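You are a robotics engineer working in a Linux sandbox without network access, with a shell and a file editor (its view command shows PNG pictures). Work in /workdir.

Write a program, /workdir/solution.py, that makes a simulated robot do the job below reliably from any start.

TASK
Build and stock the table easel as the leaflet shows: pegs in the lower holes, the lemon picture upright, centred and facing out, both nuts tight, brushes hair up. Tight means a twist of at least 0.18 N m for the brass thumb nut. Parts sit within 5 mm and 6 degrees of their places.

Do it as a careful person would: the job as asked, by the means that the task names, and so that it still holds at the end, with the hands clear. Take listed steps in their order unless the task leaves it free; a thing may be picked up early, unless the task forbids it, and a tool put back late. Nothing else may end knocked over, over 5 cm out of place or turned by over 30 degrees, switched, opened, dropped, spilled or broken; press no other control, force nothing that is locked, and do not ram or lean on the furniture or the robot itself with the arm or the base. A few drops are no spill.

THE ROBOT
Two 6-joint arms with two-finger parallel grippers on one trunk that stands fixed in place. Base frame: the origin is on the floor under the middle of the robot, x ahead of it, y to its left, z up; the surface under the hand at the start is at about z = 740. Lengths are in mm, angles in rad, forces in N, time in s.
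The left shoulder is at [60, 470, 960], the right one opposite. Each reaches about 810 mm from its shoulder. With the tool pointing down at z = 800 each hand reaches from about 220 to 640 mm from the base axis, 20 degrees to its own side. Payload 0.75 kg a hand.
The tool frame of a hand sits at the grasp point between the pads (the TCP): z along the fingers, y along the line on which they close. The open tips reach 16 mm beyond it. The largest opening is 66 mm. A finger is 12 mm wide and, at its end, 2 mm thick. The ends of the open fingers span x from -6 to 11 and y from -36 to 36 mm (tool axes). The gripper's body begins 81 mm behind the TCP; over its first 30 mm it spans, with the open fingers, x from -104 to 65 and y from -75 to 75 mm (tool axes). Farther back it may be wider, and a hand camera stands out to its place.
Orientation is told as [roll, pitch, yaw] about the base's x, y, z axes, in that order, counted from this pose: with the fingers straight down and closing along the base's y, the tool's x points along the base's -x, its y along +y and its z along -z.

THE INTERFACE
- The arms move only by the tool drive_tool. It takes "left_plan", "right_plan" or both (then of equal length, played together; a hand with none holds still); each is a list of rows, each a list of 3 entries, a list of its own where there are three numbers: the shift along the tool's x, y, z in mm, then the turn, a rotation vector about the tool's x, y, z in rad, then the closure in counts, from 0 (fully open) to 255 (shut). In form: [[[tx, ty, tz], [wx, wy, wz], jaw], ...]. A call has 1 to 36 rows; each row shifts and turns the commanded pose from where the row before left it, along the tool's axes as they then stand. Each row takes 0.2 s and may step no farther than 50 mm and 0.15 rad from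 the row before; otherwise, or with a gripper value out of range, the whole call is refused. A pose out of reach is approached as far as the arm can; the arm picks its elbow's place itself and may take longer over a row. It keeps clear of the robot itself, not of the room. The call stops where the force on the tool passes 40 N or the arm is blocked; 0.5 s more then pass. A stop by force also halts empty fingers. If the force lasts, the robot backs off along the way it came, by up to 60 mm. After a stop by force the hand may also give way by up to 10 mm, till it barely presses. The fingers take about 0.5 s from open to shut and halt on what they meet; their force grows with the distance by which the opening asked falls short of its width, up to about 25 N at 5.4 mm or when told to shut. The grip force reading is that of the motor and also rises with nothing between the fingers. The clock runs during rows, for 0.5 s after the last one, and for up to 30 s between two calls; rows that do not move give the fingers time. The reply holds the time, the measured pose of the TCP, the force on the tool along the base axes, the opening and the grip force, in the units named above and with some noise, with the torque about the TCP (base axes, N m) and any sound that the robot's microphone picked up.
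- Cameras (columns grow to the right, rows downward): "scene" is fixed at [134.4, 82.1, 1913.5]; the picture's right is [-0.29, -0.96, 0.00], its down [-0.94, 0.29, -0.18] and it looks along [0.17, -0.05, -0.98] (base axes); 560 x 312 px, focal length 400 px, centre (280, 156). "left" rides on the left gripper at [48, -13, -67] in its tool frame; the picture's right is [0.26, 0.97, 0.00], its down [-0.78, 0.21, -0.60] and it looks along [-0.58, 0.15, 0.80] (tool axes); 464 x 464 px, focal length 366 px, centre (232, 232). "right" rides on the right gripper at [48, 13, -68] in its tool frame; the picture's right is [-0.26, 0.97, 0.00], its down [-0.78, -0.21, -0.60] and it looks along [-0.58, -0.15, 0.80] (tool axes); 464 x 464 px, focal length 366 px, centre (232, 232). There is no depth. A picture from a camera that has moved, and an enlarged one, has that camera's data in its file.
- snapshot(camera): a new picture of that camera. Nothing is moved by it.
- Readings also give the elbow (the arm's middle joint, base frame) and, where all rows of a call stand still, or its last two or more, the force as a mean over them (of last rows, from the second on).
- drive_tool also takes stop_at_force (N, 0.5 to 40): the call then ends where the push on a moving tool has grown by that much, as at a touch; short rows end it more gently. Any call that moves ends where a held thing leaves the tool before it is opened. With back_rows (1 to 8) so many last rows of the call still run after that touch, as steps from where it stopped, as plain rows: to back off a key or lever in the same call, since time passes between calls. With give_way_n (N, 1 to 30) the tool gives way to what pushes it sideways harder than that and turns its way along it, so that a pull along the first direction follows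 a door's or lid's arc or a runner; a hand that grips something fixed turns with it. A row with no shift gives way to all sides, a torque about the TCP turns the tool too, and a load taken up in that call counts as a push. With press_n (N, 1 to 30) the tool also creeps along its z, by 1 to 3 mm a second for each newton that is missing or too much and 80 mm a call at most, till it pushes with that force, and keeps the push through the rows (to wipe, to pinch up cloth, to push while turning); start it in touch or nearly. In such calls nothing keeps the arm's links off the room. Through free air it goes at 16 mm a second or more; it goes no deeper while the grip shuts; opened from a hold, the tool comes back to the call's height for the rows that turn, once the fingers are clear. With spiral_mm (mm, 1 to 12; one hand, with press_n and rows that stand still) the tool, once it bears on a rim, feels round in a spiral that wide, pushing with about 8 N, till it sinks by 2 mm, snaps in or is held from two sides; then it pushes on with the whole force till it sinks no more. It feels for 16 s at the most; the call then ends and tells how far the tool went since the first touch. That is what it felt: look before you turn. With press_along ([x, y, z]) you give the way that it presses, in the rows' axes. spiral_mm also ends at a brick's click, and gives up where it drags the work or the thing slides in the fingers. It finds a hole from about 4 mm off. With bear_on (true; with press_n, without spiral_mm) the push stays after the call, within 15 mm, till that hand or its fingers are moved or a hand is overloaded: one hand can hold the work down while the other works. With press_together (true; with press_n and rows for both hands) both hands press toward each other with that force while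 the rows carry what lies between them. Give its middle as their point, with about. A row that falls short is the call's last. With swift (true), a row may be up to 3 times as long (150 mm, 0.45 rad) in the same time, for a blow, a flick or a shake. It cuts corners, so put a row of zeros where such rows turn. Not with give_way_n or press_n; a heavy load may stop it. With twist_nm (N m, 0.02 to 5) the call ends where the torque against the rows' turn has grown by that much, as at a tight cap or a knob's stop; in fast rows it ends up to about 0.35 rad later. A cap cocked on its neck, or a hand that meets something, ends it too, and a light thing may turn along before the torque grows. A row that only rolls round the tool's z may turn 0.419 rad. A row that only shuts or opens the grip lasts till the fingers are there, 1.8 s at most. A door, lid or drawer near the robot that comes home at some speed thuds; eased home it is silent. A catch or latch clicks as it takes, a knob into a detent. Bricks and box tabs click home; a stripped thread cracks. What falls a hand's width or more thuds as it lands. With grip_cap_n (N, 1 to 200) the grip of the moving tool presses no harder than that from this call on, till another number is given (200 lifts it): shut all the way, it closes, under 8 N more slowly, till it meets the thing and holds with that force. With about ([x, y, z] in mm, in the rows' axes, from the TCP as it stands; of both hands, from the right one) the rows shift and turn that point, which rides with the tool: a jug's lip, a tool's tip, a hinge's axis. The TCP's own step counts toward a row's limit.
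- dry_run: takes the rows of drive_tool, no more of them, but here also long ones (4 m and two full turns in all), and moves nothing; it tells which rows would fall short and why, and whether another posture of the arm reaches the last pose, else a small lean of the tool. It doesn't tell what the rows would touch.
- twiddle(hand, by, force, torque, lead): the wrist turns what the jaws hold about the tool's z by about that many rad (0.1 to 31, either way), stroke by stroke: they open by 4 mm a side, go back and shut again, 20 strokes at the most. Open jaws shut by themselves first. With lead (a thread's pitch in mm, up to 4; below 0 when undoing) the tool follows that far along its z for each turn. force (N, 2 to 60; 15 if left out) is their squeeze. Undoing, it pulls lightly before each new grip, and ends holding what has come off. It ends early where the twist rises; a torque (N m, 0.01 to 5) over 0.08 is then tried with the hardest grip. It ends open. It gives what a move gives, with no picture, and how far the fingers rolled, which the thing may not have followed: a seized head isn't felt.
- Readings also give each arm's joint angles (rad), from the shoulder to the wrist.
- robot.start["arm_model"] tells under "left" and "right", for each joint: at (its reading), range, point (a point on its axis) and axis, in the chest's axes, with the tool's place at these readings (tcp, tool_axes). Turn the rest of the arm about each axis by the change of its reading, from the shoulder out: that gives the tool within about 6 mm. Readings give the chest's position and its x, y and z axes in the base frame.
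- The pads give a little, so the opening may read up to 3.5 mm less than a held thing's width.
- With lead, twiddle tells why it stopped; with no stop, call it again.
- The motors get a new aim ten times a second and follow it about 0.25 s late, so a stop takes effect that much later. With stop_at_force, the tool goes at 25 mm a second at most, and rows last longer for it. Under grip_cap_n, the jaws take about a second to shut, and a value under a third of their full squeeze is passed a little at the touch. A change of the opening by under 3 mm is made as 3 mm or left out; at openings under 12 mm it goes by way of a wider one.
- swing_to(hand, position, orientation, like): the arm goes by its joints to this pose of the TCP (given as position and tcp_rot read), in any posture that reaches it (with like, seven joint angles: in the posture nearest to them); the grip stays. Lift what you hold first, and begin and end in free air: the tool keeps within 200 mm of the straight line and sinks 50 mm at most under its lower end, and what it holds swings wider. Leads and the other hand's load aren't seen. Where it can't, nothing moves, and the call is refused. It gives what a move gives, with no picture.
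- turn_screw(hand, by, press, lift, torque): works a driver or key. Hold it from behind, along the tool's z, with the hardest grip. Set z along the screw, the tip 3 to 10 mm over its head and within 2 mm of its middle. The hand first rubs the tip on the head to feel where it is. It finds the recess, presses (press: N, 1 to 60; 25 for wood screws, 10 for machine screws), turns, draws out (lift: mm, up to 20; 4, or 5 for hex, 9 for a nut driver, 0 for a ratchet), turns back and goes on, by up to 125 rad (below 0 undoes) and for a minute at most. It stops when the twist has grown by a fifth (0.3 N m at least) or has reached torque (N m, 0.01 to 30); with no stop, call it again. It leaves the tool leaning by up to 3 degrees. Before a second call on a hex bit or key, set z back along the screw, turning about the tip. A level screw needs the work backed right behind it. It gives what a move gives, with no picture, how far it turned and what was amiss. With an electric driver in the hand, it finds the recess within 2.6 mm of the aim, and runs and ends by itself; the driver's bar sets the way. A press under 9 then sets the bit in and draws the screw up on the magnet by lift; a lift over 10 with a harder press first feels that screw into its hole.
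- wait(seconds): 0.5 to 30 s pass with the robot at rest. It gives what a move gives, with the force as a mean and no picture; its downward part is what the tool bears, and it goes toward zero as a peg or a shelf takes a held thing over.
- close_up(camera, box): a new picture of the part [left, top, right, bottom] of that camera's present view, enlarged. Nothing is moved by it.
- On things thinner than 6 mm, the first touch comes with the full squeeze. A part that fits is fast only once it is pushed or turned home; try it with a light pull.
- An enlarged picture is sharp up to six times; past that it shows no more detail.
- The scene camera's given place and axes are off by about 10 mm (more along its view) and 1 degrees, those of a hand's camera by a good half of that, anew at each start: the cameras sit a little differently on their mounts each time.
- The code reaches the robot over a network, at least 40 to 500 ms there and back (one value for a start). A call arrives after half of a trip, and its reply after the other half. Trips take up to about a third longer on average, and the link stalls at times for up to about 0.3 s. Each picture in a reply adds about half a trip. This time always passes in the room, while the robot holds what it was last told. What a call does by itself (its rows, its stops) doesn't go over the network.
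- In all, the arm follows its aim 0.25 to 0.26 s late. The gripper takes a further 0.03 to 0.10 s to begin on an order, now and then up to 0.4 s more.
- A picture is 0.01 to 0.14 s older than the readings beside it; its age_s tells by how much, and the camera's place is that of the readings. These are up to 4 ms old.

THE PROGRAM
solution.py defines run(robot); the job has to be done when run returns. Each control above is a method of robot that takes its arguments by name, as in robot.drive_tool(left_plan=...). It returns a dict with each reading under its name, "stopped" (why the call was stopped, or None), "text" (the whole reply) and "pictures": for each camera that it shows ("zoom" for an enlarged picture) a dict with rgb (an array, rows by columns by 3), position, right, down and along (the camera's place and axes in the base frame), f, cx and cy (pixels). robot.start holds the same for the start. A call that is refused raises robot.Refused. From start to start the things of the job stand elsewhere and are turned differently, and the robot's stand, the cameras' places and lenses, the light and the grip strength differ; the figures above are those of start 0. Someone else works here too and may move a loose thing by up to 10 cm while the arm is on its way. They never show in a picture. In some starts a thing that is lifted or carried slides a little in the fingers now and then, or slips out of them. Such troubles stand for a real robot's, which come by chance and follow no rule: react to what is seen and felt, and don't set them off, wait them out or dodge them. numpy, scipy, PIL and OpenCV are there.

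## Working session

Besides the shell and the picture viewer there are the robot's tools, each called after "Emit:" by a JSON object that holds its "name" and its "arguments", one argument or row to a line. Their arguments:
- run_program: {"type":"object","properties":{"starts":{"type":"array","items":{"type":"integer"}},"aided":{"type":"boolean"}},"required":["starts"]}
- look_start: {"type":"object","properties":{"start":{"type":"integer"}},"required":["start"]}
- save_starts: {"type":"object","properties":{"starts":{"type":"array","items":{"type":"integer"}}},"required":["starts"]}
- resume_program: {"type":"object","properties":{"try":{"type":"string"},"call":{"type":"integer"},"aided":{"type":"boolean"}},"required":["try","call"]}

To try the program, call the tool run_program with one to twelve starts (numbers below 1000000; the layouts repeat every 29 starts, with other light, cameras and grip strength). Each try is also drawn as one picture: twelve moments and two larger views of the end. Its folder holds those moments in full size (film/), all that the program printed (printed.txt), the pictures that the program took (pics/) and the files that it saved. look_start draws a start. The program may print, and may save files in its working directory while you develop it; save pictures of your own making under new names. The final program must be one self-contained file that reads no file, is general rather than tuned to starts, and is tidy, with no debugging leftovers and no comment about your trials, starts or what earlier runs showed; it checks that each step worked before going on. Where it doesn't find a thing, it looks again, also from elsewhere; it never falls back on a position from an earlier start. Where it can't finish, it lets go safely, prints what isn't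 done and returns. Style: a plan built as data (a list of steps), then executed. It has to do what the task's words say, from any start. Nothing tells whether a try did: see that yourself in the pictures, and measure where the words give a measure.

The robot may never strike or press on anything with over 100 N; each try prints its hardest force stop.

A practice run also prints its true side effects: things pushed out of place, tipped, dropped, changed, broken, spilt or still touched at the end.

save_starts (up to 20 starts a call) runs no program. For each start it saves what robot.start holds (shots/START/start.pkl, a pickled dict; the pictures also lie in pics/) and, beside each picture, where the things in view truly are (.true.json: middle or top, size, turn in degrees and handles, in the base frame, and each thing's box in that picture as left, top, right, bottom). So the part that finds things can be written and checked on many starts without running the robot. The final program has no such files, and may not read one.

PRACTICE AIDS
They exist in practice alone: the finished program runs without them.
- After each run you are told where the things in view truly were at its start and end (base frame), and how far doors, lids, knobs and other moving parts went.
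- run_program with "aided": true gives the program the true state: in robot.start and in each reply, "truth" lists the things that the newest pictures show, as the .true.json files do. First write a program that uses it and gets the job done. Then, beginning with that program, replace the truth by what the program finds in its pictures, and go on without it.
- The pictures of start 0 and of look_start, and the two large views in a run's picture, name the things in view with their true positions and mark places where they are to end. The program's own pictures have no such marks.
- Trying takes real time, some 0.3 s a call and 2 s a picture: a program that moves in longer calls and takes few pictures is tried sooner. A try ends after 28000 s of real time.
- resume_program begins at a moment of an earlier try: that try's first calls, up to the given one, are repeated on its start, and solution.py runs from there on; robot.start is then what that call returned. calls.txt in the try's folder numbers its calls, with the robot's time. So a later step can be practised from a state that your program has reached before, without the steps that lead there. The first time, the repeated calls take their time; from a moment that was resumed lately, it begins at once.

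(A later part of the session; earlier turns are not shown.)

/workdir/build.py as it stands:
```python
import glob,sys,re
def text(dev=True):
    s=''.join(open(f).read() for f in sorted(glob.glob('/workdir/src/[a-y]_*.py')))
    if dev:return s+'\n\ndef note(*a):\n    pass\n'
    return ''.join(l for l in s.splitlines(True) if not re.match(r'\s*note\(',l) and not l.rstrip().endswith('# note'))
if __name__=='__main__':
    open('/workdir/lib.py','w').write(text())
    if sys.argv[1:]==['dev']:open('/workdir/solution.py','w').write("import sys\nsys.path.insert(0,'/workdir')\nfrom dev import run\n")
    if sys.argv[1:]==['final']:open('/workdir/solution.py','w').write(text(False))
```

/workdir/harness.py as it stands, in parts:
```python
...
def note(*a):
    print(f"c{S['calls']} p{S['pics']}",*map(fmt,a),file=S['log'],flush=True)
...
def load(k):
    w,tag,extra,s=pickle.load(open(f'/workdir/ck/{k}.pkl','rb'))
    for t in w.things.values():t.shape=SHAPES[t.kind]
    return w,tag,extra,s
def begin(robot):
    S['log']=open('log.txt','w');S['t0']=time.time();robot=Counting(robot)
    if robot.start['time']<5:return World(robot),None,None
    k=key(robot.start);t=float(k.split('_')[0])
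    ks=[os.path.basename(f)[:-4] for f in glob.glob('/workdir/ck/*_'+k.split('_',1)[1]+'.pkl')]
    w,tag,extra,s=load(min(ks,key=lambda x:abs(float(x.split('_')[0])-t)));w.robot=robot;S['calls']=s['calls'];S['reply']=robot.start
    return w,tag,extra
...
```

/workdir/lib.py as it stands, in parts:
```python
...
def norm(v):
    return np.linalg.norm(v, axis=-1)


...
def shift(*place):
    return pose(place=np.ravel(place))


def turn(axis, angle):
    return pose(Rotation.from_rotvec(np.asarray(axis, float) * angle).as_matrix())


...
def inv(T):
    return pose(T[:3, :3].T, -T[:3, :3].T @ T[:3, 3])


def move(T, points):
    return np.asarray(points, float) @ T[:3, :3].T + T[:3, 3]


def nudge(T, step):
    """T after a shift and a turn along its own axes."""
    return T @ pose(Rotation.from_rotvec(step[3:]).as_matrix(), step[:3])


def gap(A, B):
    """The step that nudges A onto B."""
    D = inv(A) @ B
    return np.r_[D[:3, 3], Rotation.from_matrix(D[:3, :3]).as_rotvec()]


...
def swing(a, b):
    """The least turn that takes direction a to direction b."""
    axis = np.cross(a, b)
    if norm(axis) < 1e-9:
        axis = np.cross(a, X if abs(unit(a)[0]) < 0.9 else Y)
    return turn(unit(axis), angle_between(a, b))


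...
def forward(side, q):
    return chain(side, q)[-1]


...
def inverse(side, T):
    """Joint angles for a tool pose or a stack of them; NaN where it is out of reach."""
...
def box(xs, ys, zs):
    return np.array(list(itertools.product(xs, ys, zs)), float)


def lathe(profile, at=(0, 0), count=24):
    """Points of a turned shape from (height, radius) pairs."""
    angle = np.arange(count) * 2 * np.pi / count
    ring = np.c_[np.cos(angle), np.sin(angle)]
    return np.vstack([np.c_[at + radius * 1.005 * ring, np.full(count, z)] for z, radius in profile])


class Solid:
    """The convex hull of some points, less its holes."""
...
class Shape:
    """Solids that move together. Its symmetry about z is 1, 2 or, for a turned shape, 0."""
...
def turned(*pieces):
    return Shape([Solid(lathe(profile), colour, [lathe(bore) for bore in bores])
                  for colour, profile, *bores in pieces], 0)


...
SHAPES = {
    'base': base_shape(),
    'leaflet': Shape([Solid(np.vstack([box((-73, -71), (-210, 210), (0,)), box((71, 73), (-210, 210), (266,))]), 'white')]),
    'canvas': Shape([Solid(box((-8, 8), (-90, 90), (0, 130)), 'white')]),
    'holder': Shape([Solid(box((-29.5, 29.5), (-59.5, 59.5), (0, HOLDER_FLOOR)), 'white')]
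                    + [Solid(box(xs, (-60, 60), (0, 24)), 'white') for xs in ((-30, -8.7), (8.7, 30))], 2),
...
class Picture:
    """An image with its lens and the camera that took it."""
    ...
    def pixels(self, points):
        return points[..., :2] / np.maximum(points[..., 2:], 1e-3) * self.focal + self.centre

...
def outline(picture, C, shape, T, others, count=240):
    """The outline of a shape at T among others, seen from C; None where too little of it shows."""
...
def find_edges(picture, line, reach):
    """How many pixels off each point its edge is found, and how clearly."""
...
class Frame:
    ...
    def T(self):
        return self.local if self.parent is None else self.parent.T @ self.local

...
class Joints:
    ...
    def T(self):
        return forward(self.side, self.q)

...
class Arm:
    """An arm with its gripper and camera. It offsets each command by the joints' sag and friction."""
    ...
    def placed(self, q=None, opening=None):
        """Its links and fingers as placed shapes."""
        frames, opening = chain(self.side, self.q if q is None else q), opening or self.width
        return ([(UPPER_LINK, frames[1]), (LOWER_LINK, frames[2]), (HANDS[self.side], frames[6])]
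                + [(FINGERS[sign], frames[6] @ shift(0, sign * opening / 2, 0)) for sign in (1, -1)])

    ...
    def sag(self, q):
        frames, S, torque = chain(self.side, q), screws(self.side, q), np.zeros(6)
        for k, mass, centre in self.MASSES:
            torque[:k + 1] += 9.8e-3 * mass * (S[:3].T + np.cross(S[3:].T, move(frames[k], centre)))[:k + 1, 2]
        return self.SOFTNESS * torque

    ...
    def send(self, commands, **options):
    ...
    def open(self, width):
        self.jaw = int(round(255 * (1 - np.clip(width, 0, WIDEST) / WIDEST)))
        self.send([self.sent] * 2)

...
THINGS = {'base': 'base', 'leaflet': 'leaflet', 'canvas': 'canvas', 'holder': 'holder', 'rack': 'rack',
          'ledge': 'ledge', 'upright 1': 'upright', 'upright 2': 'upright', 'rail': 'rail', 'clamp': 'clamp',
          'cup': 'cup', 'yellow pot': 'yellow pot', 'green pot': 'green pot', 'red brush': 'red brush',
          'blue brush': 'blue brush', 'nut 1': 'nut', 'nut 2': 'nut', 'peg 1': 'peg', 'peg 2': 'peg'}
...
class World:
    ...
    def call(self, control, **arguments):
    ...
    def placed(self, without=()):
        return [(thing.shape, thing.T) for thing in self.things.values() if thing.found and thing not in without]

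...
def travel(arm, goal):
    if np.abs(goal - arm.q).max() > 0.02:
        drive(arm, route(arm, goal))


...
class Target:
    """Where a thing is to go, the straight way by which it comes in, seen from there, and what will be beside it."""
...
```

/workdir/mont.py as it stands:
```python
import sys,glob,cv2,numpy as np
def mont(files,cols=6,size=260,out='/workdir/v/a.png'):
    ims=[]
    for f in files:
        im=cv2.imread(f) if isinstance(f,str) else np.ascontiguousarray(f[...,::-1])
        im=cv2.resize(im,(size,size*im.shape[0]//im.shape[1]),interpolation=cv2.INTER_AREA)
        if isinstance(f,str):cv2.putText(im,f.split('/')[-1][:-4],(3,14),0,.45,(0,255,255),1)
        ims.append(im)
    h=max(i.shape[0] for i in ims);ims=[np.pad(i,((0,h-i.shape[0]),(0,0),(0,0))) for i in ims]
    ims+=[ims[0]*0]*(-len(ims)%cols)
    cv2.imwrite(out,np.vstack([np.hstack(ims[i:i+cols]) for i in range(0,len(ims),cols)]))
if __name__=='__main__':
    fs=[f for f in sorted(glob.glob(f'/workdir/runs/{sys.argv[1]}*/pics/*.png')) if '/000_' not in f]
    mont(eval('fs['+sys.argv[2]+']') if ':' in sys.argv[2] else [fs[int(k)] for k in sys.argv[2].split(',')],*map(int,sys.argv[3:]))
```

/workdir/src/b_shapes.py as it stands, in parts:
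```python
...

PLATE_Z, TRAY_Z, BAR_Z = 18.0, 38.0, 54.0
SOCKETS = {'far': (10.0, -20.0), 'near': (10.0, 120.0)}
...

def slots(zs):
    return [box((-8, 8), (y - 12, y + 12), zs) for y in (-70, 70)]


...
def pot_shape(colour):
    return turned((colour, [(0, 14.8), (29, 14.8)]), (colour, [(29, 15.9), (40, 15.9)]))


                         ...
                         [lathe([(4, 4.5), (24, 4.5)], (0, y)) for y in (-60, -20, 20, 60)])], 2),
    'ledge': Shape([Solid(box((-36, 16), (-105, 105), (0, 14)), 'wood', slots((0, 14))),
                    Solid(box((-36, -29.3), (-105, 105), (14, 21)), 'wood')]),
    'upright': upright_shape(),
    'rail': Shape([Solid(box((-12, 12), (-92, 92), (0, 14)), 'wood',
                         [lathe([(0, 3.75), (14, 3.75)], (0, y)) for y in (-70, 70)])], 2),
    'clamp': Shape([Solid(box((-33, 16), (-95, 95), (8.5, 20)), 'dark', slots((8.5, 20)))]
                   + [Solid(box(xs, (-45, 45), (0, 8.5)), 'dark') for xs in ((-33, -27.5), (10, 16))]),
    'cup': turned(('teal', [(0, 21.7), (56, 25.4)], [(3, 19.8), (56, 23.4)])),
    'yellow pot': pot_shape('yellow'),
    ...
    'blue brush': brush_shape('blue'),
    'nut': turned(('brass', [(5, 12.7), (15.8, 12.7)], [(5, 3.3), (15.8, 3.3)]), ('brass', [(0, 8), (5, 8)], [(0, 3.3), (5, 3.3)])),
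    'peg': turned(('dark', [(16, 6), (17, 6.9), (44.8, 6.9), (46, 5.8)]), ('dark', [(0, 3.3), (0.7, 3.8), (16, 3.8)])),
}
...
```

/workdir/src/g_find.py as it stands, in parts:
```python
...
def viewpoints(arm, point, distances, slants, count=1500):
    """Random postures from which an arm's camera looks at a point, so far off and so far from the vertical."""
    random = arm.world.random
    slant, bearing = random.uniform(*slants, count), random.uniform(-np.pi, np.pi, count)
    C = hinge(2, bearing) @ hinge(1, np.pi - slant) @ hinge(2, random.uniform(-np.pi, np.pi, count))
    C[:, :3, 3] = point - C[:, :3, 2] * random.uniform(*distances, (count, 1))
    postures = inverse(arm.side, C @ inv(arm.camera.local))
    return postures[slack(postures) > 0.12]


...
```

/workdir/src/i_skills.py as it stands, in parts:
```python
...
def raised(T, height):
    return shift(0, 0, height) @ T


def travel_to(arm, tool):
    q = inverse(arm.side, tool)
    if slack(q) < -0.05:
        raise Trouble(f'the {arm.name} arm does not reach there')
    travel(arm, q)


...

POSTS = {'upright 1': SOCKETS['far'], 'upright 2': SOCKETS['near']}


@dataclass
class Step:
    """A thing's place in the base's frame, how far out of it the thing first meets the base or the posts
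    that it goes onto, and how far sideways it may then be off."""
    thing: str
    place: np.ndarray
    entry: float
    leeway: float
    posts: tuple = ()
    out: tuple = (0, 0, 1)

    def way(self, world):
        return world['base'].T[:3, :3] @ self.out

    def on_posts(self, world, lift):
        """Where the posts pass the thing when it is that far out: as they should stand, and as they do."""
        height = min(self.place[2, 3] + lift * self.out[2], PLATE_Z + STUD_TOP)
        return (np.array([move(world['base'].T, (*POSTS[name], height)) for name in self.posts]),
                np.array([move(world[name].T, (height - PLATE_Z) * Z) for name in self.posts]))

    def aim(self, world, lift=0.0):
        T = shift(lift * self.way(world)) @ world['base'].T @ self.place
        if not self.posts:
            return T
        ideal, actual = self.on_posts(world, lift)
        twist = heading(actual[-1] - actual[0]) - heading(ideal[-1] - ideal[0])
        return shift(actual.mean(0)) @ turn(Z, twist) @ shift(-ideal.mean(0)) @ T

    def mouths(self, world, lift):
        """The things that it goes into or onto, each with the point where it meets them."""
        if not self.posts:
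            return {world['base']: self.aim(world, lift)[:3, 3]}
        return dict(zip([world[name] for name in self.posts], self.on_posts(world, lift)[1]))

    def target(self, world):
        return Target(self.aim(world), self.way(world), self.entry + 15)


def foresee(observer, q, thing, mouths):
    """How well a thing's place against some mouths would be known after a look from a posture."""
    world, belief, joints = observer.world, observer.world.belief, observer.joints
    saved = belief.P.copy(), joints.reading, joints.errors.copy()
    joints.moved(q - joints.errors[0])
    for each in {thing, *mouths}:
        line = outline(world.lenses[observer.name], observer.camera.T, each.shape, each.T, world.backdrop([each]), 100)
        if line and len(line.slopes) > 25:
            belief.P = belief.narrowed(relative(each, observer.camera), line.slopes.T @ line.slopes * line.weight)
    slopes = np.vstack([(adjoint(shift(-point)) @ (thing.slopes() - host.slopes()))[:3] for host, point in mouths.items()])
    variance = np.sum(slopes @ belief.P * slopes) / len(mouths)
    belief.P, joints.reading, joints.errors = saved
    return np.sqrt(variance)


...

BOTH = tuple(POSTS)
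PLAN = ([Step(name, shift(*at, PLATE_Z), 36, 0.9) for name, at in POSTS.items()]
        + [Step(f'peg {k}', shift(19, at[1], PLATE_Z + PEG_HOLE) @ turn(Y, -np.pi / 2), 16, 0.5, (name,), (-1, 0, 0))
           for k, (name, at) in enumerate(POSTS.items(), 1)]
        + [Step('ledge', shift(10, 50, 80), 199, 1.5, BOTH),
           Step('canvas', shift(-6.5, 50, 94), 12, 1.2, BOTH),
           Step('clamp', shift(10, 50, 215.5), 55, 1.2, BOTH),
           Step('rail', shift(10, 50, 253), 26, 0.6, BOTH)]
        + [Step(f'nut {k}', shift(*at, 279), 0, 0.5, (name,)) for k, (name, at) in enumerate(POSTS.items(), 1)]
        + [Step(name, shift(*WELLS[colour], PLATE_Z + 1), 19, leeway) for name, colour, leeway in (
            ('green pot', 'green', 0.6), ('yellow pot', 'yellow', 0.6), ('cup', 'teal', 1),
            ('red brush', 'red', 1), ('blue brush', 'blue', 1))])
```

```bash
cd /workdir; cat runs/018_start4/log.txt | tail -5; cp runs/018_start4/geo.pkl geo18.pkl; cat > gfit.py <<'EOF'
import os;os.environ['NOOV']='1'
import sys,pickle
from harness import *
from mont import mont
D=pickle.load(open('geo18.pkl','rb'))
def base(g):
    radii={'yellow':g.pr,'green':g.pr,'teal':g.cr,'red':g.hr,'blue':g.hr};rings={'yellow':g.po,'green':g.po,'red':g.ro,'blue':g.ro}
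    W={'yellow':(g.px,g.yy),'green':(g.px,g.gy),'teal':(g.cx,g.cy),'red':(g.rx,g.ry),'blue':(g.rx,g.by)}
    so=[box((g.sx-g.st,g.sx+g.st),(y-g.sw,y+g.sw),(g.pl,g.bz)) for y in(g.sy1,g.sy2)]
    we=[lathe([(g.pl+1,radii[n]),(g.tz,radii[n])],at) for n,at in W.items()]
    return Shape([Solid(box((-75,75),(-175,175),(g.p0,g.pl)),'wood'),Solid(box((g.bx0,g.bx1),(g.by0,g.by1),(g.pl,g.bz)),'wood',so),Solid(box((g.tx0,g.tx1),(g.ty0,g.ty1),(g.pl,g.tz)),'wood',we)]+[Solid(lathe([(g.tz,r),(g.tz+.1,r)],W[n]),n) for n,r in rings.items()])
def upright(g):
    wood=np.vstack([box((-g.t,g.t),(-g.w,g.w),(g.c0,g.L-g.c1)),box((-g.t+g.d0,g.t-g.d0),(-g.w+g.d0,g.w-g.d0),(0,)),box((-g.t+g.d1,g.t-g.d1),(-g.w+g.d1,g.w-g.d1),(g.L,))])
    return Shape([Solid(wood,'wood',[lathe([(-g.t,g.hr),(g.t,g.hr)],(z,0))[:,::-1] for z in(g.h1,g.h2)]),Solid(lathe([(g.L,g.sr),(261,g.sr)],count=16),'brass')],2)
sl=lambda g,zs:[box((-g.st,g.st),(y-g.sw,y+g.sw),zs) for y in(-g.sy,g.sy)]
ledge=lambda g:Shape([Solid(box((g.x0,g.x1),(-105,105),(0,g.t)),'wood',sl(g,(0,g.t))),Solid(box((g.x0,g.lx),(-105,105),(g.t,g.lz)),'wood')])
clamp=lambda g:Shape([Solid(box((g.x0,g.x1),(-95,95),(g.z0,g.z1)),'dark',sl(g,(g.z0,g.z1))),Solid(box((g.x0,g.fx),(-g.fy,g.fy),(0,g.z0)),'dark'),Solid(box((g.rx,g.x1),(-g.ry,g.ry),(0,g.z0)),'dark')])
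rail=lambda g:Shape([Solid(box((-g.w,g.w),(-92,92),(0,g.t)),'wood',[lathe([(0,g.r),(g.t,g.r)],(0,y)) for y in(-g.sy,g.sy)])],2)
peg=lambda g:turned(('dark',[(g.s,g.r1),(g.s+g.c1,g.r),(46-g.c2,g.r),(46,g.r2)]),('dark',[(0,g.t0),(g.c0,g.t),(g.s,g.t)]))
nut=lambda g:turned(('brass',[(g.z0,g.r),(g.z1,g.r)],[(g.z0,g.h),(g.z1,g.h)]),('brass',[(0,g.c),(g.z0,g.c)],[(0,g.h),(g.z0,g.h)]))
pot=lambda g:turned(('yellow',[(0,g.r0),(g.z,g.r1)]),('yellow',[(g.z,g.r2),(40,g.r2)]))
cup=lambda g:turned(('teal',[(0,g.r0),(56,g.r1)],[(3,g.r0-2),(56,g.r2)]))
M={'base':(base,dict(p0=4,pl=18,bx0=-8,bx1=28,by0=-50,by1=150,bz=54,sx=10,sy1=120,sy2=-20,sw=11.3,st=7.3,tx0=-74.4,tx1=74.4,ty0=-174.3,ty1=-75.7,tz=38,rx=55,ry=-100,by=-150,hr=5.3,ro=10.9,cx=1,cy=-125,cr=23.6,px=-52,yy=-100,gy=-150,pr=15.7,po=21.2)),
 'upright 1':(upright,dict(t=7,w=11,c0=4,d0=1,c1=4,d1=1,L=235,hr=4.3,h1=55,h2=95,sr=2.9)),
 'ledge':(ledge,dict(x0=-36,x1=16,t=14,lx=-29.3,lz=21,st=8,sw=12,sy=70)),
 'clamp':(clamp,dict(x0=-33,x1=16,z0=8.5,z1=20,fx=-27.5,fy=45,rx=10,ry=45,st=8,sw=12,sy=70)),
 'rail':(rail,dict(w=12,t=14,r=3.75,sy=70)),
 'peg 1':(peg,dict(s=16,r1=6,c1=1,r=6.9,c2=1.2,r2=5.8,t0=3.3,c0=.7,t=3.8)),
 'nut 1':(nut,dict(z0=5,z1=15.8,r=12.7,h=3.3,c=8)),'yellow pot':(pot,dict(r0=14.8,r1=14.8,r2=15.9,z=29)),'cup':(cup,dict(r0=21.7,r1=25.4,r2=23.4))}
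class Fake:pass
def others(d,name):
    o=[(SHAPES[THINGS[n]],T) for n,T in d['T'].items() if n!=name]+[(Shape([Solid(box((200,950),(-700,800),(710,740)),'table')]),np.eye(4))]
    for s,q,wd in d['arms']:
        a=Fake();a.side,a.q,a.width=s,q,wd;o+=Arm.placed(a)
    return o
def solve(name,over={},reaches=(14,14,9,6,4,3,3)):
    make,g=M[name];g={**g,**over};names=list(g);x=np.array(list(g.values()),float);x0=x.copy();mk=lambda x:make(type('g',(),dict(zip(names,x))))
    V=[d for d in D if d['name']==name];Ts=[d['T'][name].copy() for d in V];n=len(x)
    for d in V:d['P']=[Picture(None,*p) for p in d['pics']];d['O']=others(d,name)
    for reach in reaches:
        sh=mk(x);per=[mk(x+.2*e) for e in np.eye(n)];N=n+6*len(V);H=np.zeros((N,N));b=np.zeros(N);ims=[]
        H[:n,:n]+=np.eye(n)/3**2;b[:n]+=(x0-x)/3**2
        for k,d in enumerate(V):
            s=slice(n+6*k,n+6*k+6);pr=1/np.array([3,3,3,.02,.02,.02])**2;H[s,s]+=np.diag(pr);b[s]+=pr*gap(Ts[k],d['T'][name])
            for i,p in enumerate(d['P']):
                L=outline(p,d['C'],sh,Ts[k],d['O'],400)
                if L is None:continue
                r=max(3,int(reach*min(1,L.scale/4)));e,c=find_edges(p,L,r);J=np.zeros((len(e),N));J[:,s]=L.slopes
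                for j,q in enumerate(per):
                    L2=outline(p,d['C'],q,Ts[k],[],1000)
                    if L2 is None:continue
                    dd=L2.pixels[None]-L.pixels[:,None];cost=norm(dd)+200*(1-np.abs(L.across@L2.across.T));m=cost.argmin(1)
                    nn=(L.across+L2.across[m]*np.sign(np.sum(L.across*L2.across[m],1))[:,None])/2
                    J[:,j]=np.clip(np.sum(dd[range(len(m)),m]*nn,1)/.2,-2.2*L.scale,2.2*L.scale)*(cost.min(1)<8)
                wt=L.weight*4*c/(1+(e/max(r/2.5,1.2))**2)**2;H+=J.T@(J*wt[:,None]);b+=J.T@(wt*e)
                if reach==3:
                    im=p.rgb.copy()
                    for px,ee,cc in zip(L.pixels[::2],e[::2],c[::2]):cv2.circle(im,tuple(np.rint(px*8).astype(int)),8,(0,255,0) if cc>.3 and abs(ee)<2*L.grain else (0,0,255) if cc>.3 else (255,0,0),-1,cv2.LINE_AA,3)
                    ims.append(im)
        st=np.linalg.solve(H,b);x+=np.clip(st[:n],-1.5,1.5)
        for k in range(len(V)):Ts[k]=nudge(Ts[k],st[n+6*k:n+6*k+6])
    sd=np.sqrt(np.diag(np.linalg.inv(H)))[:n]
    print(name,len(V),' '.join(f'{a}={v:.2f}±{s:.2f}' for a,v,s in zip(names,x,sd)),flush=True);pickle.dump(ims,open(f'v/g_{name}.pkl','wb'))
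if __name__=='__main__':
    for n in sys.argv[1:]:solve(n)
EOF
export OMP_NUM_THREADS=1; (time python3 gfit.py "upright 1" ledge clamp rail "peg 1" "nut 1" "yellow pot" cup > /tmp/a.txt 2>&1 & time python3 gfit.py base >/tmp/b.txt 2>&1; wait) 2>&1 | grep real; cat /tmp/a.txt /tmp/b.txt
```

```text
real	1m11.128s
real	2m13.351s
upright 1 5 t=7.01±0.02 w=10.97±0.01 c0=1.29±0.10 d0=1.64±0.09 c1=1.21±0.12 d1=2.55±0.27 L=235.46±0.09 hr=4.30±0.02 h1=55.22±0.06 h2=95.32±0.07 sr=2.87±0.02
ledge 5 x0=-35.90±0.03 x1=15.97±0.02 t=13.63±0.03 lx=-29.00±0.04 lz=20.27±0.03 st=7.98±0.02 sw=12.02±0.02 sy=70.09±0.02
clamp 5 x0=-32.72±0.03 x1=15.92±0.02 z0=7.92±0.03 z1=19.30±0.03 fx=-26.21±0.15 fy=44.80±0.07 rx=10.13±2.68 ry=44.69±0.06 st=7.97±0.02 sw=12.06±0.02 sy=70.10±0.02
rail 5 w=11.90±0.01 t=13.61±0.02 r=3.97±0.02 sy=70.13±0.03
peg 1 5 s=16.81±0.07 r1=6.76±0.04 c1=1.17±0.06 r=7.08±0.02 c2=0.79±0.02 r2=6.61±0.02 t0=3.18±0.07 c0=0.99±0.08 t=3.89±0.07
nut 1 5 z0=4.97±0.05 z1=15.42±0.05 r=13.06±0.05 h=3.37±0.03 c=9.04±0.06
yellow pot 5 r0=15.24±0.07 r1=15.38±0.06 r2=16.15±0.06 z=29.88±0.10
cup 5 r0=21.01±0.03 r1=25.16±0.02 r2=23.16±0.02
base 9 p0=3.77±0.03 pl=17.71±0.02 bx0=-7.69±0.03 bx1=28.87±0.05 by0=-49.96±0.03 by1=150.78±0.04 bz=53.64±0.03 sx=9.93±0.03 sy1=119.62±0.03 sy2=-19.79±0.04 sw=11.37±0.02 st=7.12±0.02 tx0=-74.00±0.02 tx1=74.08±0.02 ty0=-173.96±0.03 ty1=-76.18±0.02 tz=38.08±0.02 rx=55.08±0.02 ry=-100.06±0.03 by=-150.07±0.04 hr=5.36±0.05 ro=11.02±0.01 cx=1.10±0.02 cy=-125.11±0.02 cr=23.62±0.01 px=-51.93±0.02 yy=-100.20±0.02 gy=-150.16±0.02 pr=15.86±0.06 po=21.20±0.01
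```

```bash
cd /workdir; python3 - <<'EOF'
import pickle
from mont import mont
I=pickle.load(open('v/g_base.pkl','rb'));n=len(I)//2;I=I[n:];print(n)
mont([I[k] for k in (1,2,7,8,13,14,19,20,25,26,31,32) if k<n],4,420)
EOF
```

```text
26
```

View /workdir/v/a.png

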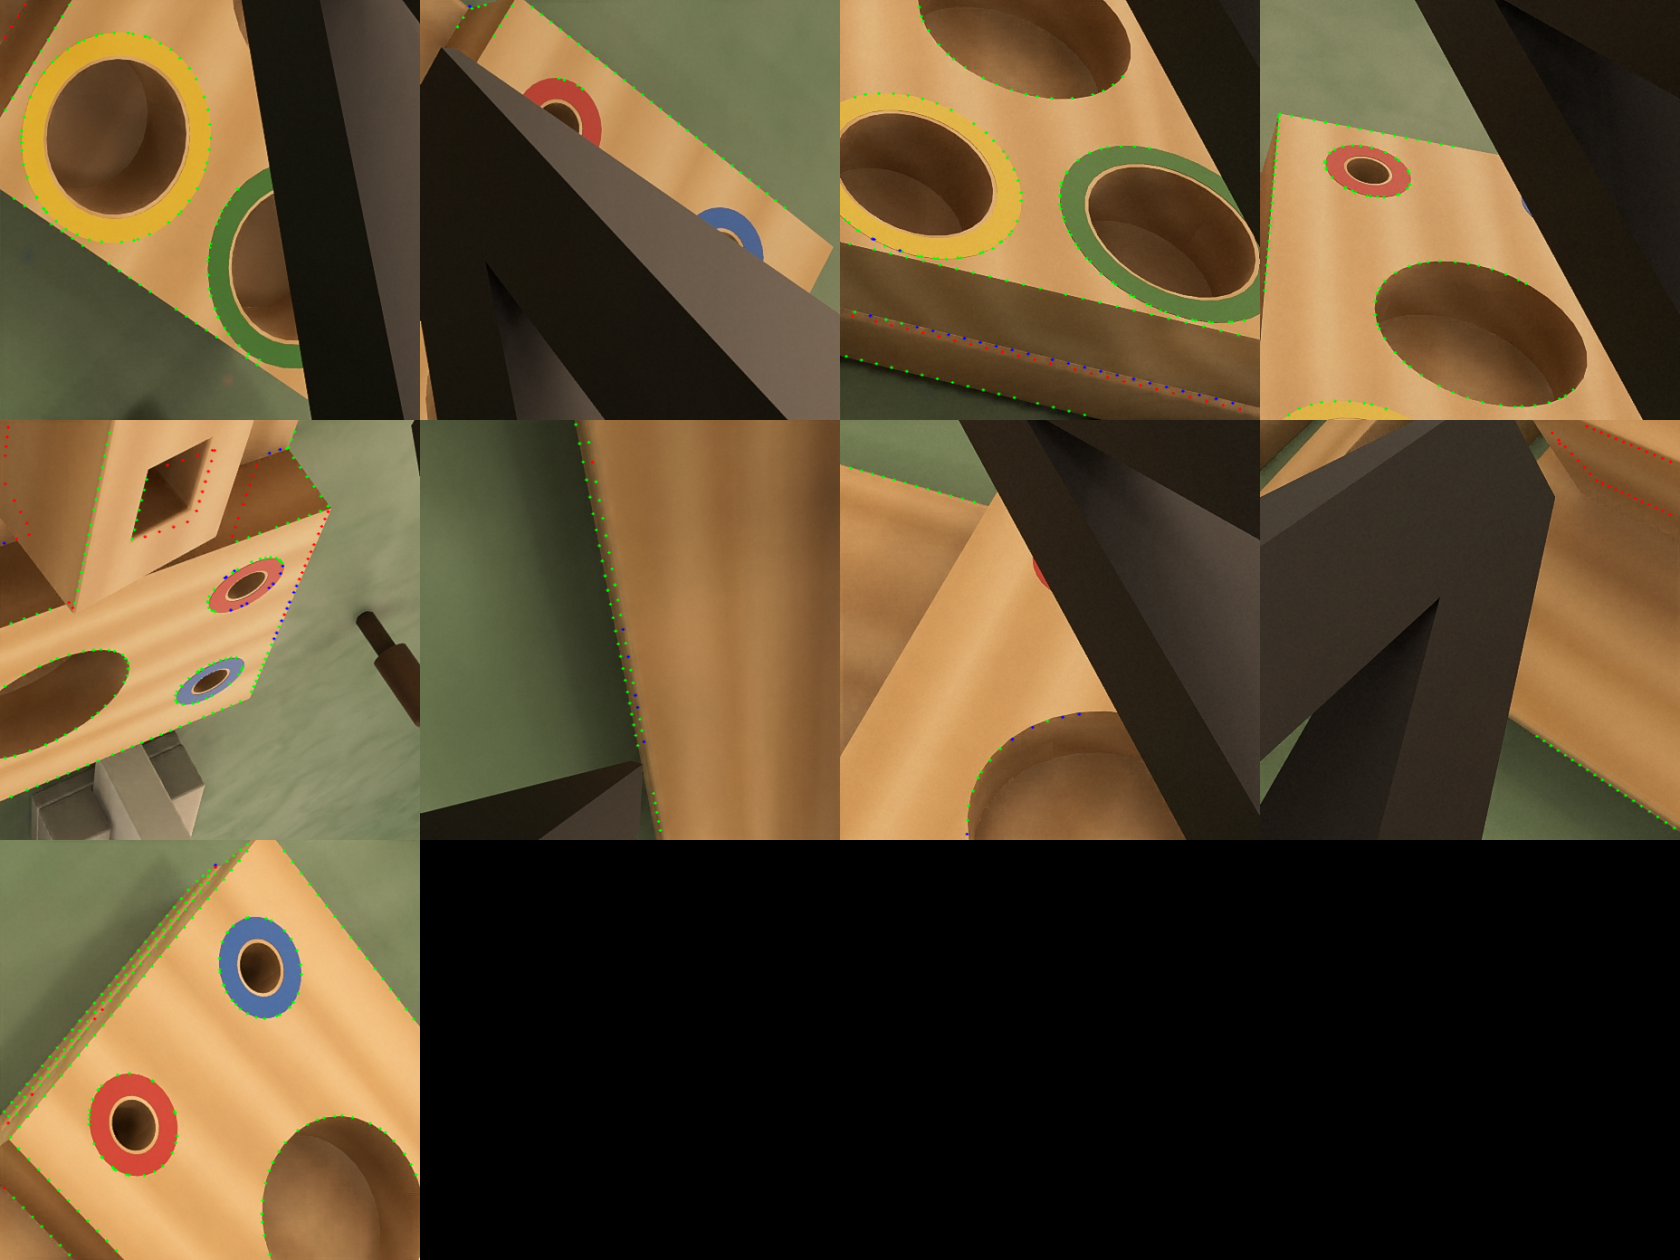

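```bash
cd /workdir; export OMP_NUM_THREADS=1; cat > g2.py <<'EOF'
from gfit import *
import gfit
full=M['base'][1];keep=['pl','bx0','bx1','by0','by1','bz','sx','sy1','sy2','sw','st']
fixed={**full,**dict(tx0=-74,tx1=74,ty0=-174,ty1=-76,ro=11,px=-52)}
M['base']=(lambda g:base(type('g',(),{**fixed,**{k:getattr(g,k) for k in keep}})),{k:full[k] for k in keep})
solve('base',eval(sys.argv[1]),(24,24,18,14,9,6,4,3))
EOF
(python3 g2.py "dict(bx0=-10,bx1=26,sx=8)" > /tmp/a.txt 2>&1 & python3 g2.py "dict(bx0=-6,bx1=26,bz=50,pl=16)" >/tmp/b.txt 2>&1; wait); cat /tmp/a.txt /tmp/b.txt
python3 - <<'EOF'
import pickle
from mont import mont
D=pickle.load(open('geo18.pkl','rb'))
mont([d['pics'][k][0] for d in D[:9] for k in (1,2)][:15],5,330)
EOF
```

```text
base 9 pl=17.55±0.02 bx0=-8.05±0.02 bx1=24.53±0.04 by0=-50.30±0.04 by1=150.95±0.04 bz=53.66±0.02 sx=9.27±0.03 sy1=119.67±0.03 sy2=-19.75±0.04 sw=11.40±0.02 st=6.51±0.02
base 9 pl=17.35±0.02 bx0=-7.23±0.02 bx1=29.13±0.02 by0=-50.06±0.03 by1=149.97±0.04 bz=49.75±0.02 sx=9.67±0.03 sy1=120.61±0.03 sy2=-20.54±0.03 sw=11.40±0.02 st=7.46±0.03
```

View /workdir/v/a.png

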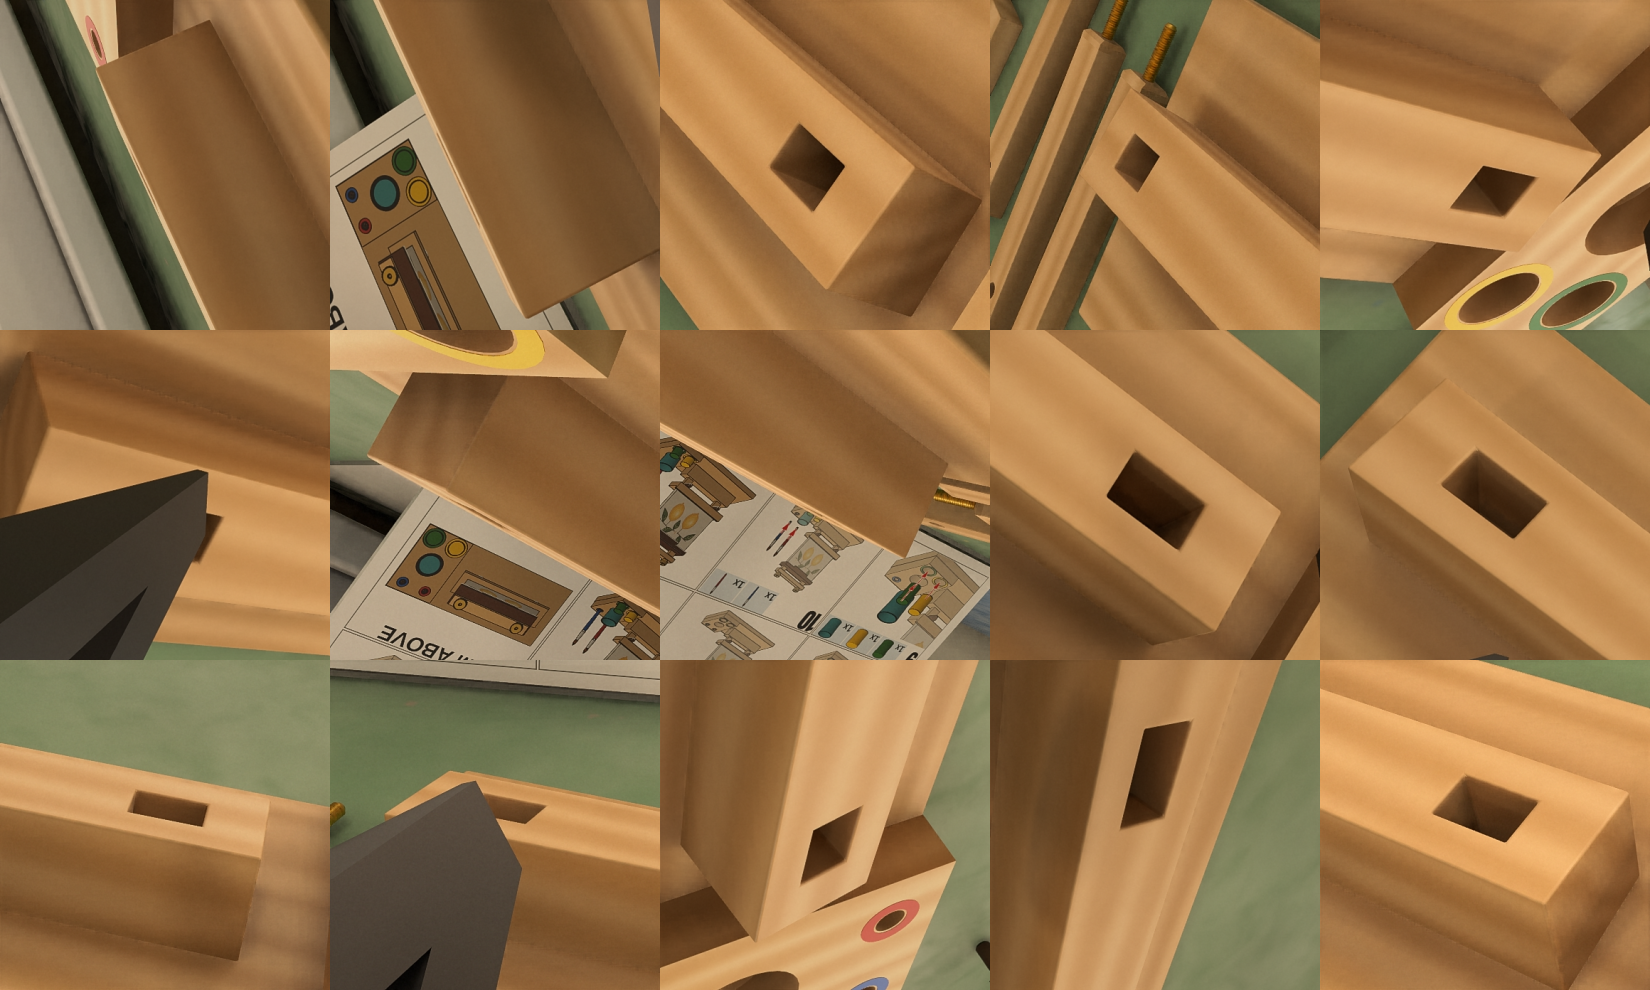

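```bash
cd /workdir; export OMP_NUM_THREADS=1; cat > g2.py <<'EOF'
from gfit import *
full=M['base'][1];fixed={**full,**dict(tx0=-74,tx1=74,ty0=-174,ty1=-76,ro=11,px=-52)}
B=base(type('g',(),fixed))
def mk(g):
    T=shift(g.cx,0,g.cz)@turn(Y,np.radians(g.th))
    top=move(T,box((-g.w0,g.w1),(g.by0,g.by1),(0,)));foot=top-(top[:,2:]-g.pl)/T[2,2]*T[:3,2]
    return Shape([Solid(box((-75,75),(-175,175),(3.8,g.pl)),'wood'),Solid(np.vstack([top,foot]),'wood',[move(T,box((-g.st,g.st),(y-g.sw,y+g.sw),(-30,0))) for y in(g.sy1,g.sy2)])]+B.solids[2:])
M['base']=(mk,dict(pl=17.7,cx=10,cz=51.8,th=float(sys.argv[1]),w0=18,w1=18,by0=-50,by1=150,sy1=120,sy2=-20,sw=11.4,st=7.4))
solve('base',{},(24,18,14,9,6,4,3))
EOF
(python3 g2.py 9 > /tmp/a.txt 2>&1 & python3 g2.py 5 >/tmp/b.txt 2>&1; wait); cat /tmp/a.txt /tmp/b.txt
python3 - <<'EOF'
import pickle
from mont import mont
I=pickle.load(open('v/g_base.pkl','rb'))
mont([I[k] for k in (1,6,7,12,13,23,24,28,29,34,35,40)],4,380)
EOF
```

```text
base 9 pl=17.20±0.02 cx=10.22±0.02 cz=51.27±0.02 th=8.72±0.03 w0=18.74±0.02 w1=18.89±0.02 by0=-49.87±0.02 by1=150.14±0.03 sy1=120.12±0.02 sy2=-20.14±0.02 sw=11.41±0.01 st=7.41±0.01
base 9 pl=16.92±0.02 cx=10.18±0.02 cz=51.18±0.02 th=8.20±0.03 w0=18.55±0.02 w1=18.94±0.02 by0=-50.19±0.02 by1=149.72±0.03 sy1=119.78±0.03 sy2=-20.46±0.03 sw=11.32±0.02 st=7.37±0.01
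```

View /workdir/v/a.png

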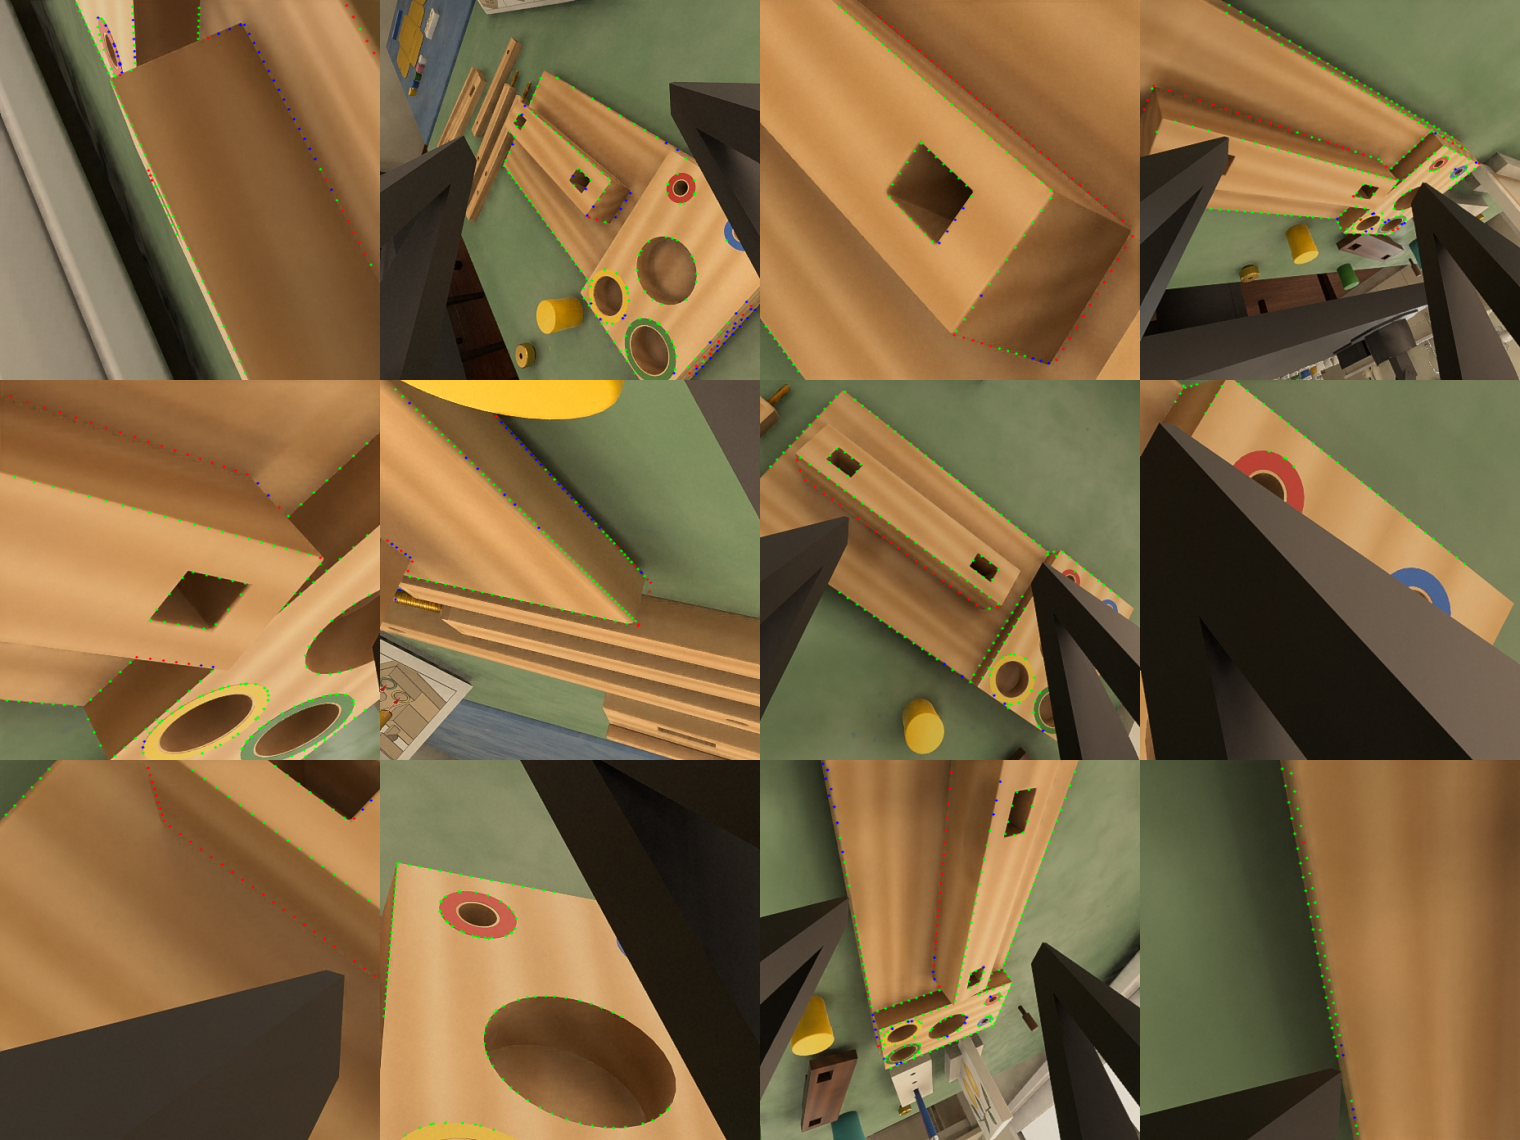

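```bash
cd /workdir; python3 - <<'EOF'
def sub(f,a,b):
    s=open(f).read();assert s.count(a)==1,(f,a,s.count(a));open(f,'w').write(s.replace(a,b))
f='/workdir/src/b_shapes.py'
s=open(f).read()
a=s.index('PLATE_Z, TRAY_Z');b=s.index('def slots(zs)')
s=s[:a]+'''# The easel's frame leans back. Its origin is midway between the floors of the sockets, its z along the posts.
PLATE_Z, TRAY_Z, SOCKET_DEPTH = 18.0, 38.0, 34.0
EASEL = shift(10.2, 50, 51.4) @ turn(Y, np.radians(8.3)) @ shift(0, 0, -SOCKET_DEPTH)
POSTS = {'upright 1': -70.0, 'upright 2': 70.0}
WELLS = {'yellow': (-52, -100), 'green': (-52, -150), 'teal': (1, -125), 'red': (55, -100), 'blue': (55, -150)}
POST_LENGTH, STUD_TOP, PEG_HOLE, HOLDER_FLOOR = 235.3, 261.0, 55.1, 6.0


def base_shape():
    radii = {'yellow': 15.85, 'green': 15.85, 'teal': 23.6, 'red': 5.35, 'blue': 5.35}
    rings = {'yellow': 21.2, 'green': 21.2, 'red': 11, 'blue': 11}
    sockets = [move(EASEL, box((-7.4, 7.4), (y - 11.4, y + 11.4), (0, SOCKET_DEPTH))) for y in POSTS.values()]
    wells = [lathe([(PLATE_Z + 1, radii[name]), (TRAY_Z, radii[name])], at) for name, at in WELLS.items()]
    return Shape([Solid(box((-75, 75), (-175, 175), (3.8, PLATE_Z - 0.3)), 'wood'),
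                  Solid(move(EASEL, box((-18.8, 18.8), (-100, 100), (-10, SOCKET_DEPTH))), 'wood', sockets),
                  Solid(box((-74, 74), (-174, -76.1), (PLATE_Z - 0.5, TRAY_Z)), 'wood', wells)]
                 + [Solid(lathe([(TRAY_Z, r), (TRAY_Z + 0.1, r)], WELLS[name]), name) for name, r in rings.items()])


def upright_shape():
    wood = np.vstack([box((-7, 7), (-11, 11), (1.4, POST_LENGTH - 1.4)), box((-5.4, 5.4), (-9.4, 9.4), (0, POST_LENGTH))])
    bores = [lathe([(-7, 4.3), (7, 4.3)], (z, 0))[:, ::-1] for z in (PEG_HOLE, PEG_HOLE + 40)]
    stud = lathe([(POST_LENGTH, 2.9), (STUD_TOP, 2.9)], count=16)
    return Shape([Solid(wood, 'wood', bores), Solid(stud, 'brass')], 2)


'''+s[b:]
open(f,'w').write(s)
sub(f,"[(0, 14.8), (29, 14.8)]), (colour, [(29, 15.9), (40, 15.9)])","[(0, 15.2), (30, 15.3)]), (colour, [(30, 16.1), (40, 16.1)])")
sub(f,"""box((-36, 16), (-105, 105), (0, 14)), 'wood', slots((0, 14))),
                    Solid(box((-36, -29.3), (-105, 105), (14, 21)), 'wood')""","""box((-36, 16), (-105, 105), (0, 13.8)), 'wood', slots((0, 13.8))),
                    Solid(box((-36, -29), (-105, 105), (13.8, 20.5)), 'wood')""")
sub(f,"""box((-12, 12), (-92, 92), (0, 14)), 'wood',
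                         [lathe([(0, 3.75), (14, 3.75)], (0, y))""","""box((-12, 12), (-92, 92), (0, 13.8)), 'wood',
                         [lathe([(0, 4), (13.8, 4)], (0, y))""")
sub(f,"""box((-33, 16), (-95, 95), (8.5, 20)), 'dark', slots((8.5, 20)))]
                   + [Solid(box(xs, (-45, 45), (0, 8.5)), 'dark') for xs in ((-33, -27.5), (10, 16))]""","""box((-32.8, 16), (-95, 95), (8, 19.6)), 'dark', slots((8, 19.6)))]
                   + [Solid(box(xs, (-45, 45), (0, 8)), 'dark') for xs in ((-32.8, -26.5), (10, 16))]""")
sub(f,"[(0, 21.7), (56, 25.4)], [(3, 19.8), (56, 23.4)]","[(0, 21), (56, 25.1)], [(3, 19.2), (56, 23.1)]")
sub(f,"""    'nut': turned(('brass', [(5, 12.7), (15.8, 12.7)], [(5, 3.3), (15.8, 3.3)]), ('brass', [(0, 8), (5, 8)], [(0, 3.3), (5, 3.3)])),
    'peg': turned(('dark', [(16, 6), (17, 6.9), (44.8, 6.9), (46, 5.8)]), ('dark', [(0, 3.3), (0.7, 3.8), (16, 3.8)])),""",
"""    'nut': turned(('brass', [(5, 13), (15.6, 13)], [(5, 3.3), (15.6, 3.3)]),
                  ('brass', [(0, 9), (5, 9)], [(0, 3.3), (5, 3.3)])),
    'peg': turned(('dark', [(16.8, 7), (45.3, 7), (46, 6.5)]), ('dark', [(0, 3.2), (1, 3.9), (16.8, 3.9)])),""")
f='/workdir/src/i_skills.py'
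s=open(f).read()
a=s.index("POSTS = {'upright 1'");b=s.index('def foresee')
s=s[:a]+'''@dataclass
class Step:
    """A thing's place in a frame on the base, how far out of it the thing first meets the base or the posts
    that it goes onto, and how far sideways it may then be off."""
    thing: str
    frame: np.ndarray
    place: np.ndarray
    entry: float
    leeway: float
    posts: tuple = ()
    out: tuple = (0, 0, 1)

    def way(self, world):
        return (world['base'].T @ self.frame)[:3, :3] @ self.out

    def on_posts(self, world, lift):
        """Where the posts pass the thing when it is that far out: as they should stand, and as they do."""
        height = min(self.place[2, 3] + lift * self.out[2], STUD_TOP)
        return (np.array([move(world['base'].T @ EASEL, (0, POSTS[name], height)) for name in self.posts]),
                np.array([move(world[name].T, height * Z) for name in self.posts]))

    def aim(self, world, lift=0.0):
        T = shift(lift * self.way(world)) @ world['base'].T @ self.frame @ self.place
        if not self.posts:
            return T
        ideal, actual = self.on_posts(world, lift)
        twist = swing(ideal[1] - ideal[0], actual[1] - actual[0]) if len(ideal) > 1 else np.eye(4)
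        return shift(actual.mean(0)) @ twist @ shift(-ideal.mean(0)) @ T

    def mouths(self, world, lift):
        """The things that it goes into or onto, each with the point where it meets them."""
        if not self.posts:
            return {world['base']: self.aim(world, max(lift, self.entry))[:3, 3]}
        return dict(zip([world[name] for name in self.posts], self.on_posts(world, lift)[1]))

    def target(self, world):
        return Target(self.aim(world), self.way(world), self.entry + 15)


'''+s[b:]
s=s[:s.index('BOTH = tuple')]+'''BOTH = tuple(POSTS)
PLAN = ([Step(name, EASEL, shift(0, y, 0), SOCKET_DEPTH, 0.9) for name, y in POSTS.items()]
        + [Step(f'peg {k}', EASEL, shift(9.8, y, PEG_HOLE) @ turn(Y, -np.pi / 2), 16.8, 0.5, (name,), (-1, 0, 0))
           for k, (name, y) in enumerate(POSTS.items(), 1)]
        + [Step('ledge', EASEL, shift(0, 0, 62), STUD_TOP - 62, 1.5, BOTH),
           Step('canvas', EASEL, shift(-16.5, 0, 76), 12, 1.2, BOTH),
           Step('clamp', EASEL, shift(0, 0, 198), STUD_TOP - 206, 1.2, BOTH),
           Step('rail', EASEL, shift(0, 0, POST_LENGTH), STUD_TOP - POST_LENGTH, 0.7, BOTH)]
        + [Step(f'nut {k}', EASEL, shift(0, y, STUD_TOP), 0, 0.5, (name,)) for k, (name, y) in enumerate(POSTS.items(), 1)]
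        + [Step(name, np.eye(4), shift(*WELLS[colour], PLATE_Z + 1), 19, leeway) for name, colour, leeway in (
            ('green pot', 'green', 0.5), ('yellow pot', 'yellow', 0.5), ('cup', 'teal', 1),
            ('red brush', 'red', 1), ('blue brush', 'blue', 1))])
'''
open(f,'w').write(s)
sub('/workdir/src/g_find.py',"    C[:, :3, 3] = point - C[:, :3, 2] * random.uniform(*distances, (count, 1))","    C[:, :3, 3] = point - (C[:, :3, 2] - 0.1 * C[:, :3, 1]) * random.uniform(*distances, (count, 1))")
EOF
cat > dev.py <<'EOF'
from harness import *
def run(robot):
    w,tag,f=begin(robot)
    arm=f.arm;rng=np.random.default_rng(0);out={}
    try:
      for case in range(3):
        if case==1:travel_to(arm,raised(arm.T,60)@turn(X,0.0));travel(arm,np.array([0.6,0.35,1.5,0.8,1.0,-0.6]))
        if case==2:travel(arm,np.array([0.9,0.1,1.7,0.1,1.3,0.4]))
        q1=arm.joints.reading.copy();q0=inverse(arm.side,raised(forward(arm.side,q1),8));run_=q1-q0;way=np.where(run_>0,1,-1);back=way*np.maximum(way*run_,.008)
        g=arm.sag(q1);fr=Arm.FRICTION*way;note('q',q1,back*1000)
        prof={'A':[1,.5,0,0],'B':[1,.75,.5,.32,.2,.11,.05,.02,0,0],'C':list(np.linspace(1,0,17))+[0]}
        for name in 'ABCDE':
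            R=[]
            for k in range(7):
                pre=[q1+g-back*rng.uniform(1,1.5)-fr*s for s in(.5,1,1)]
                if name in prof:c=pre+[q1+g+fr-back*s for s in prof[name]]
                elif name=='D':c=pre+[q1+g+fr*a*(-1)**j for j,a in enumerate(np.linspace(2,0,14))]+[q1+g]
                else:c=pre+[q1+g+fr-(back+2*fr)*s for s in (np.linspace(1,0,14)**2)]
                arm.send(c);R.append(arm.joints.reading-q1)
            w.call('wait',seconds=5);creep=arm.joints.reading-q1-R[-1]
            R=np.array(R);P=forward(arm.side,q1+R)[:,:3,3]
            note(name,'mean',R.mean(0)*1000,'sd',R.std(0)*1000,'xyz',P.std(0),'creep',creep*1000)
    except Exception as e:
        note(traceback.format_exc());print('FAILED',repr(e))
EOF
python3 build.py dev; python3 -c "import dev"; grep wait runs/017_start4/calls.txt
```

```text
126 317.1 s wait
144 348.3 s wait
163 368.7 s wait
176 378.5 s wait
```

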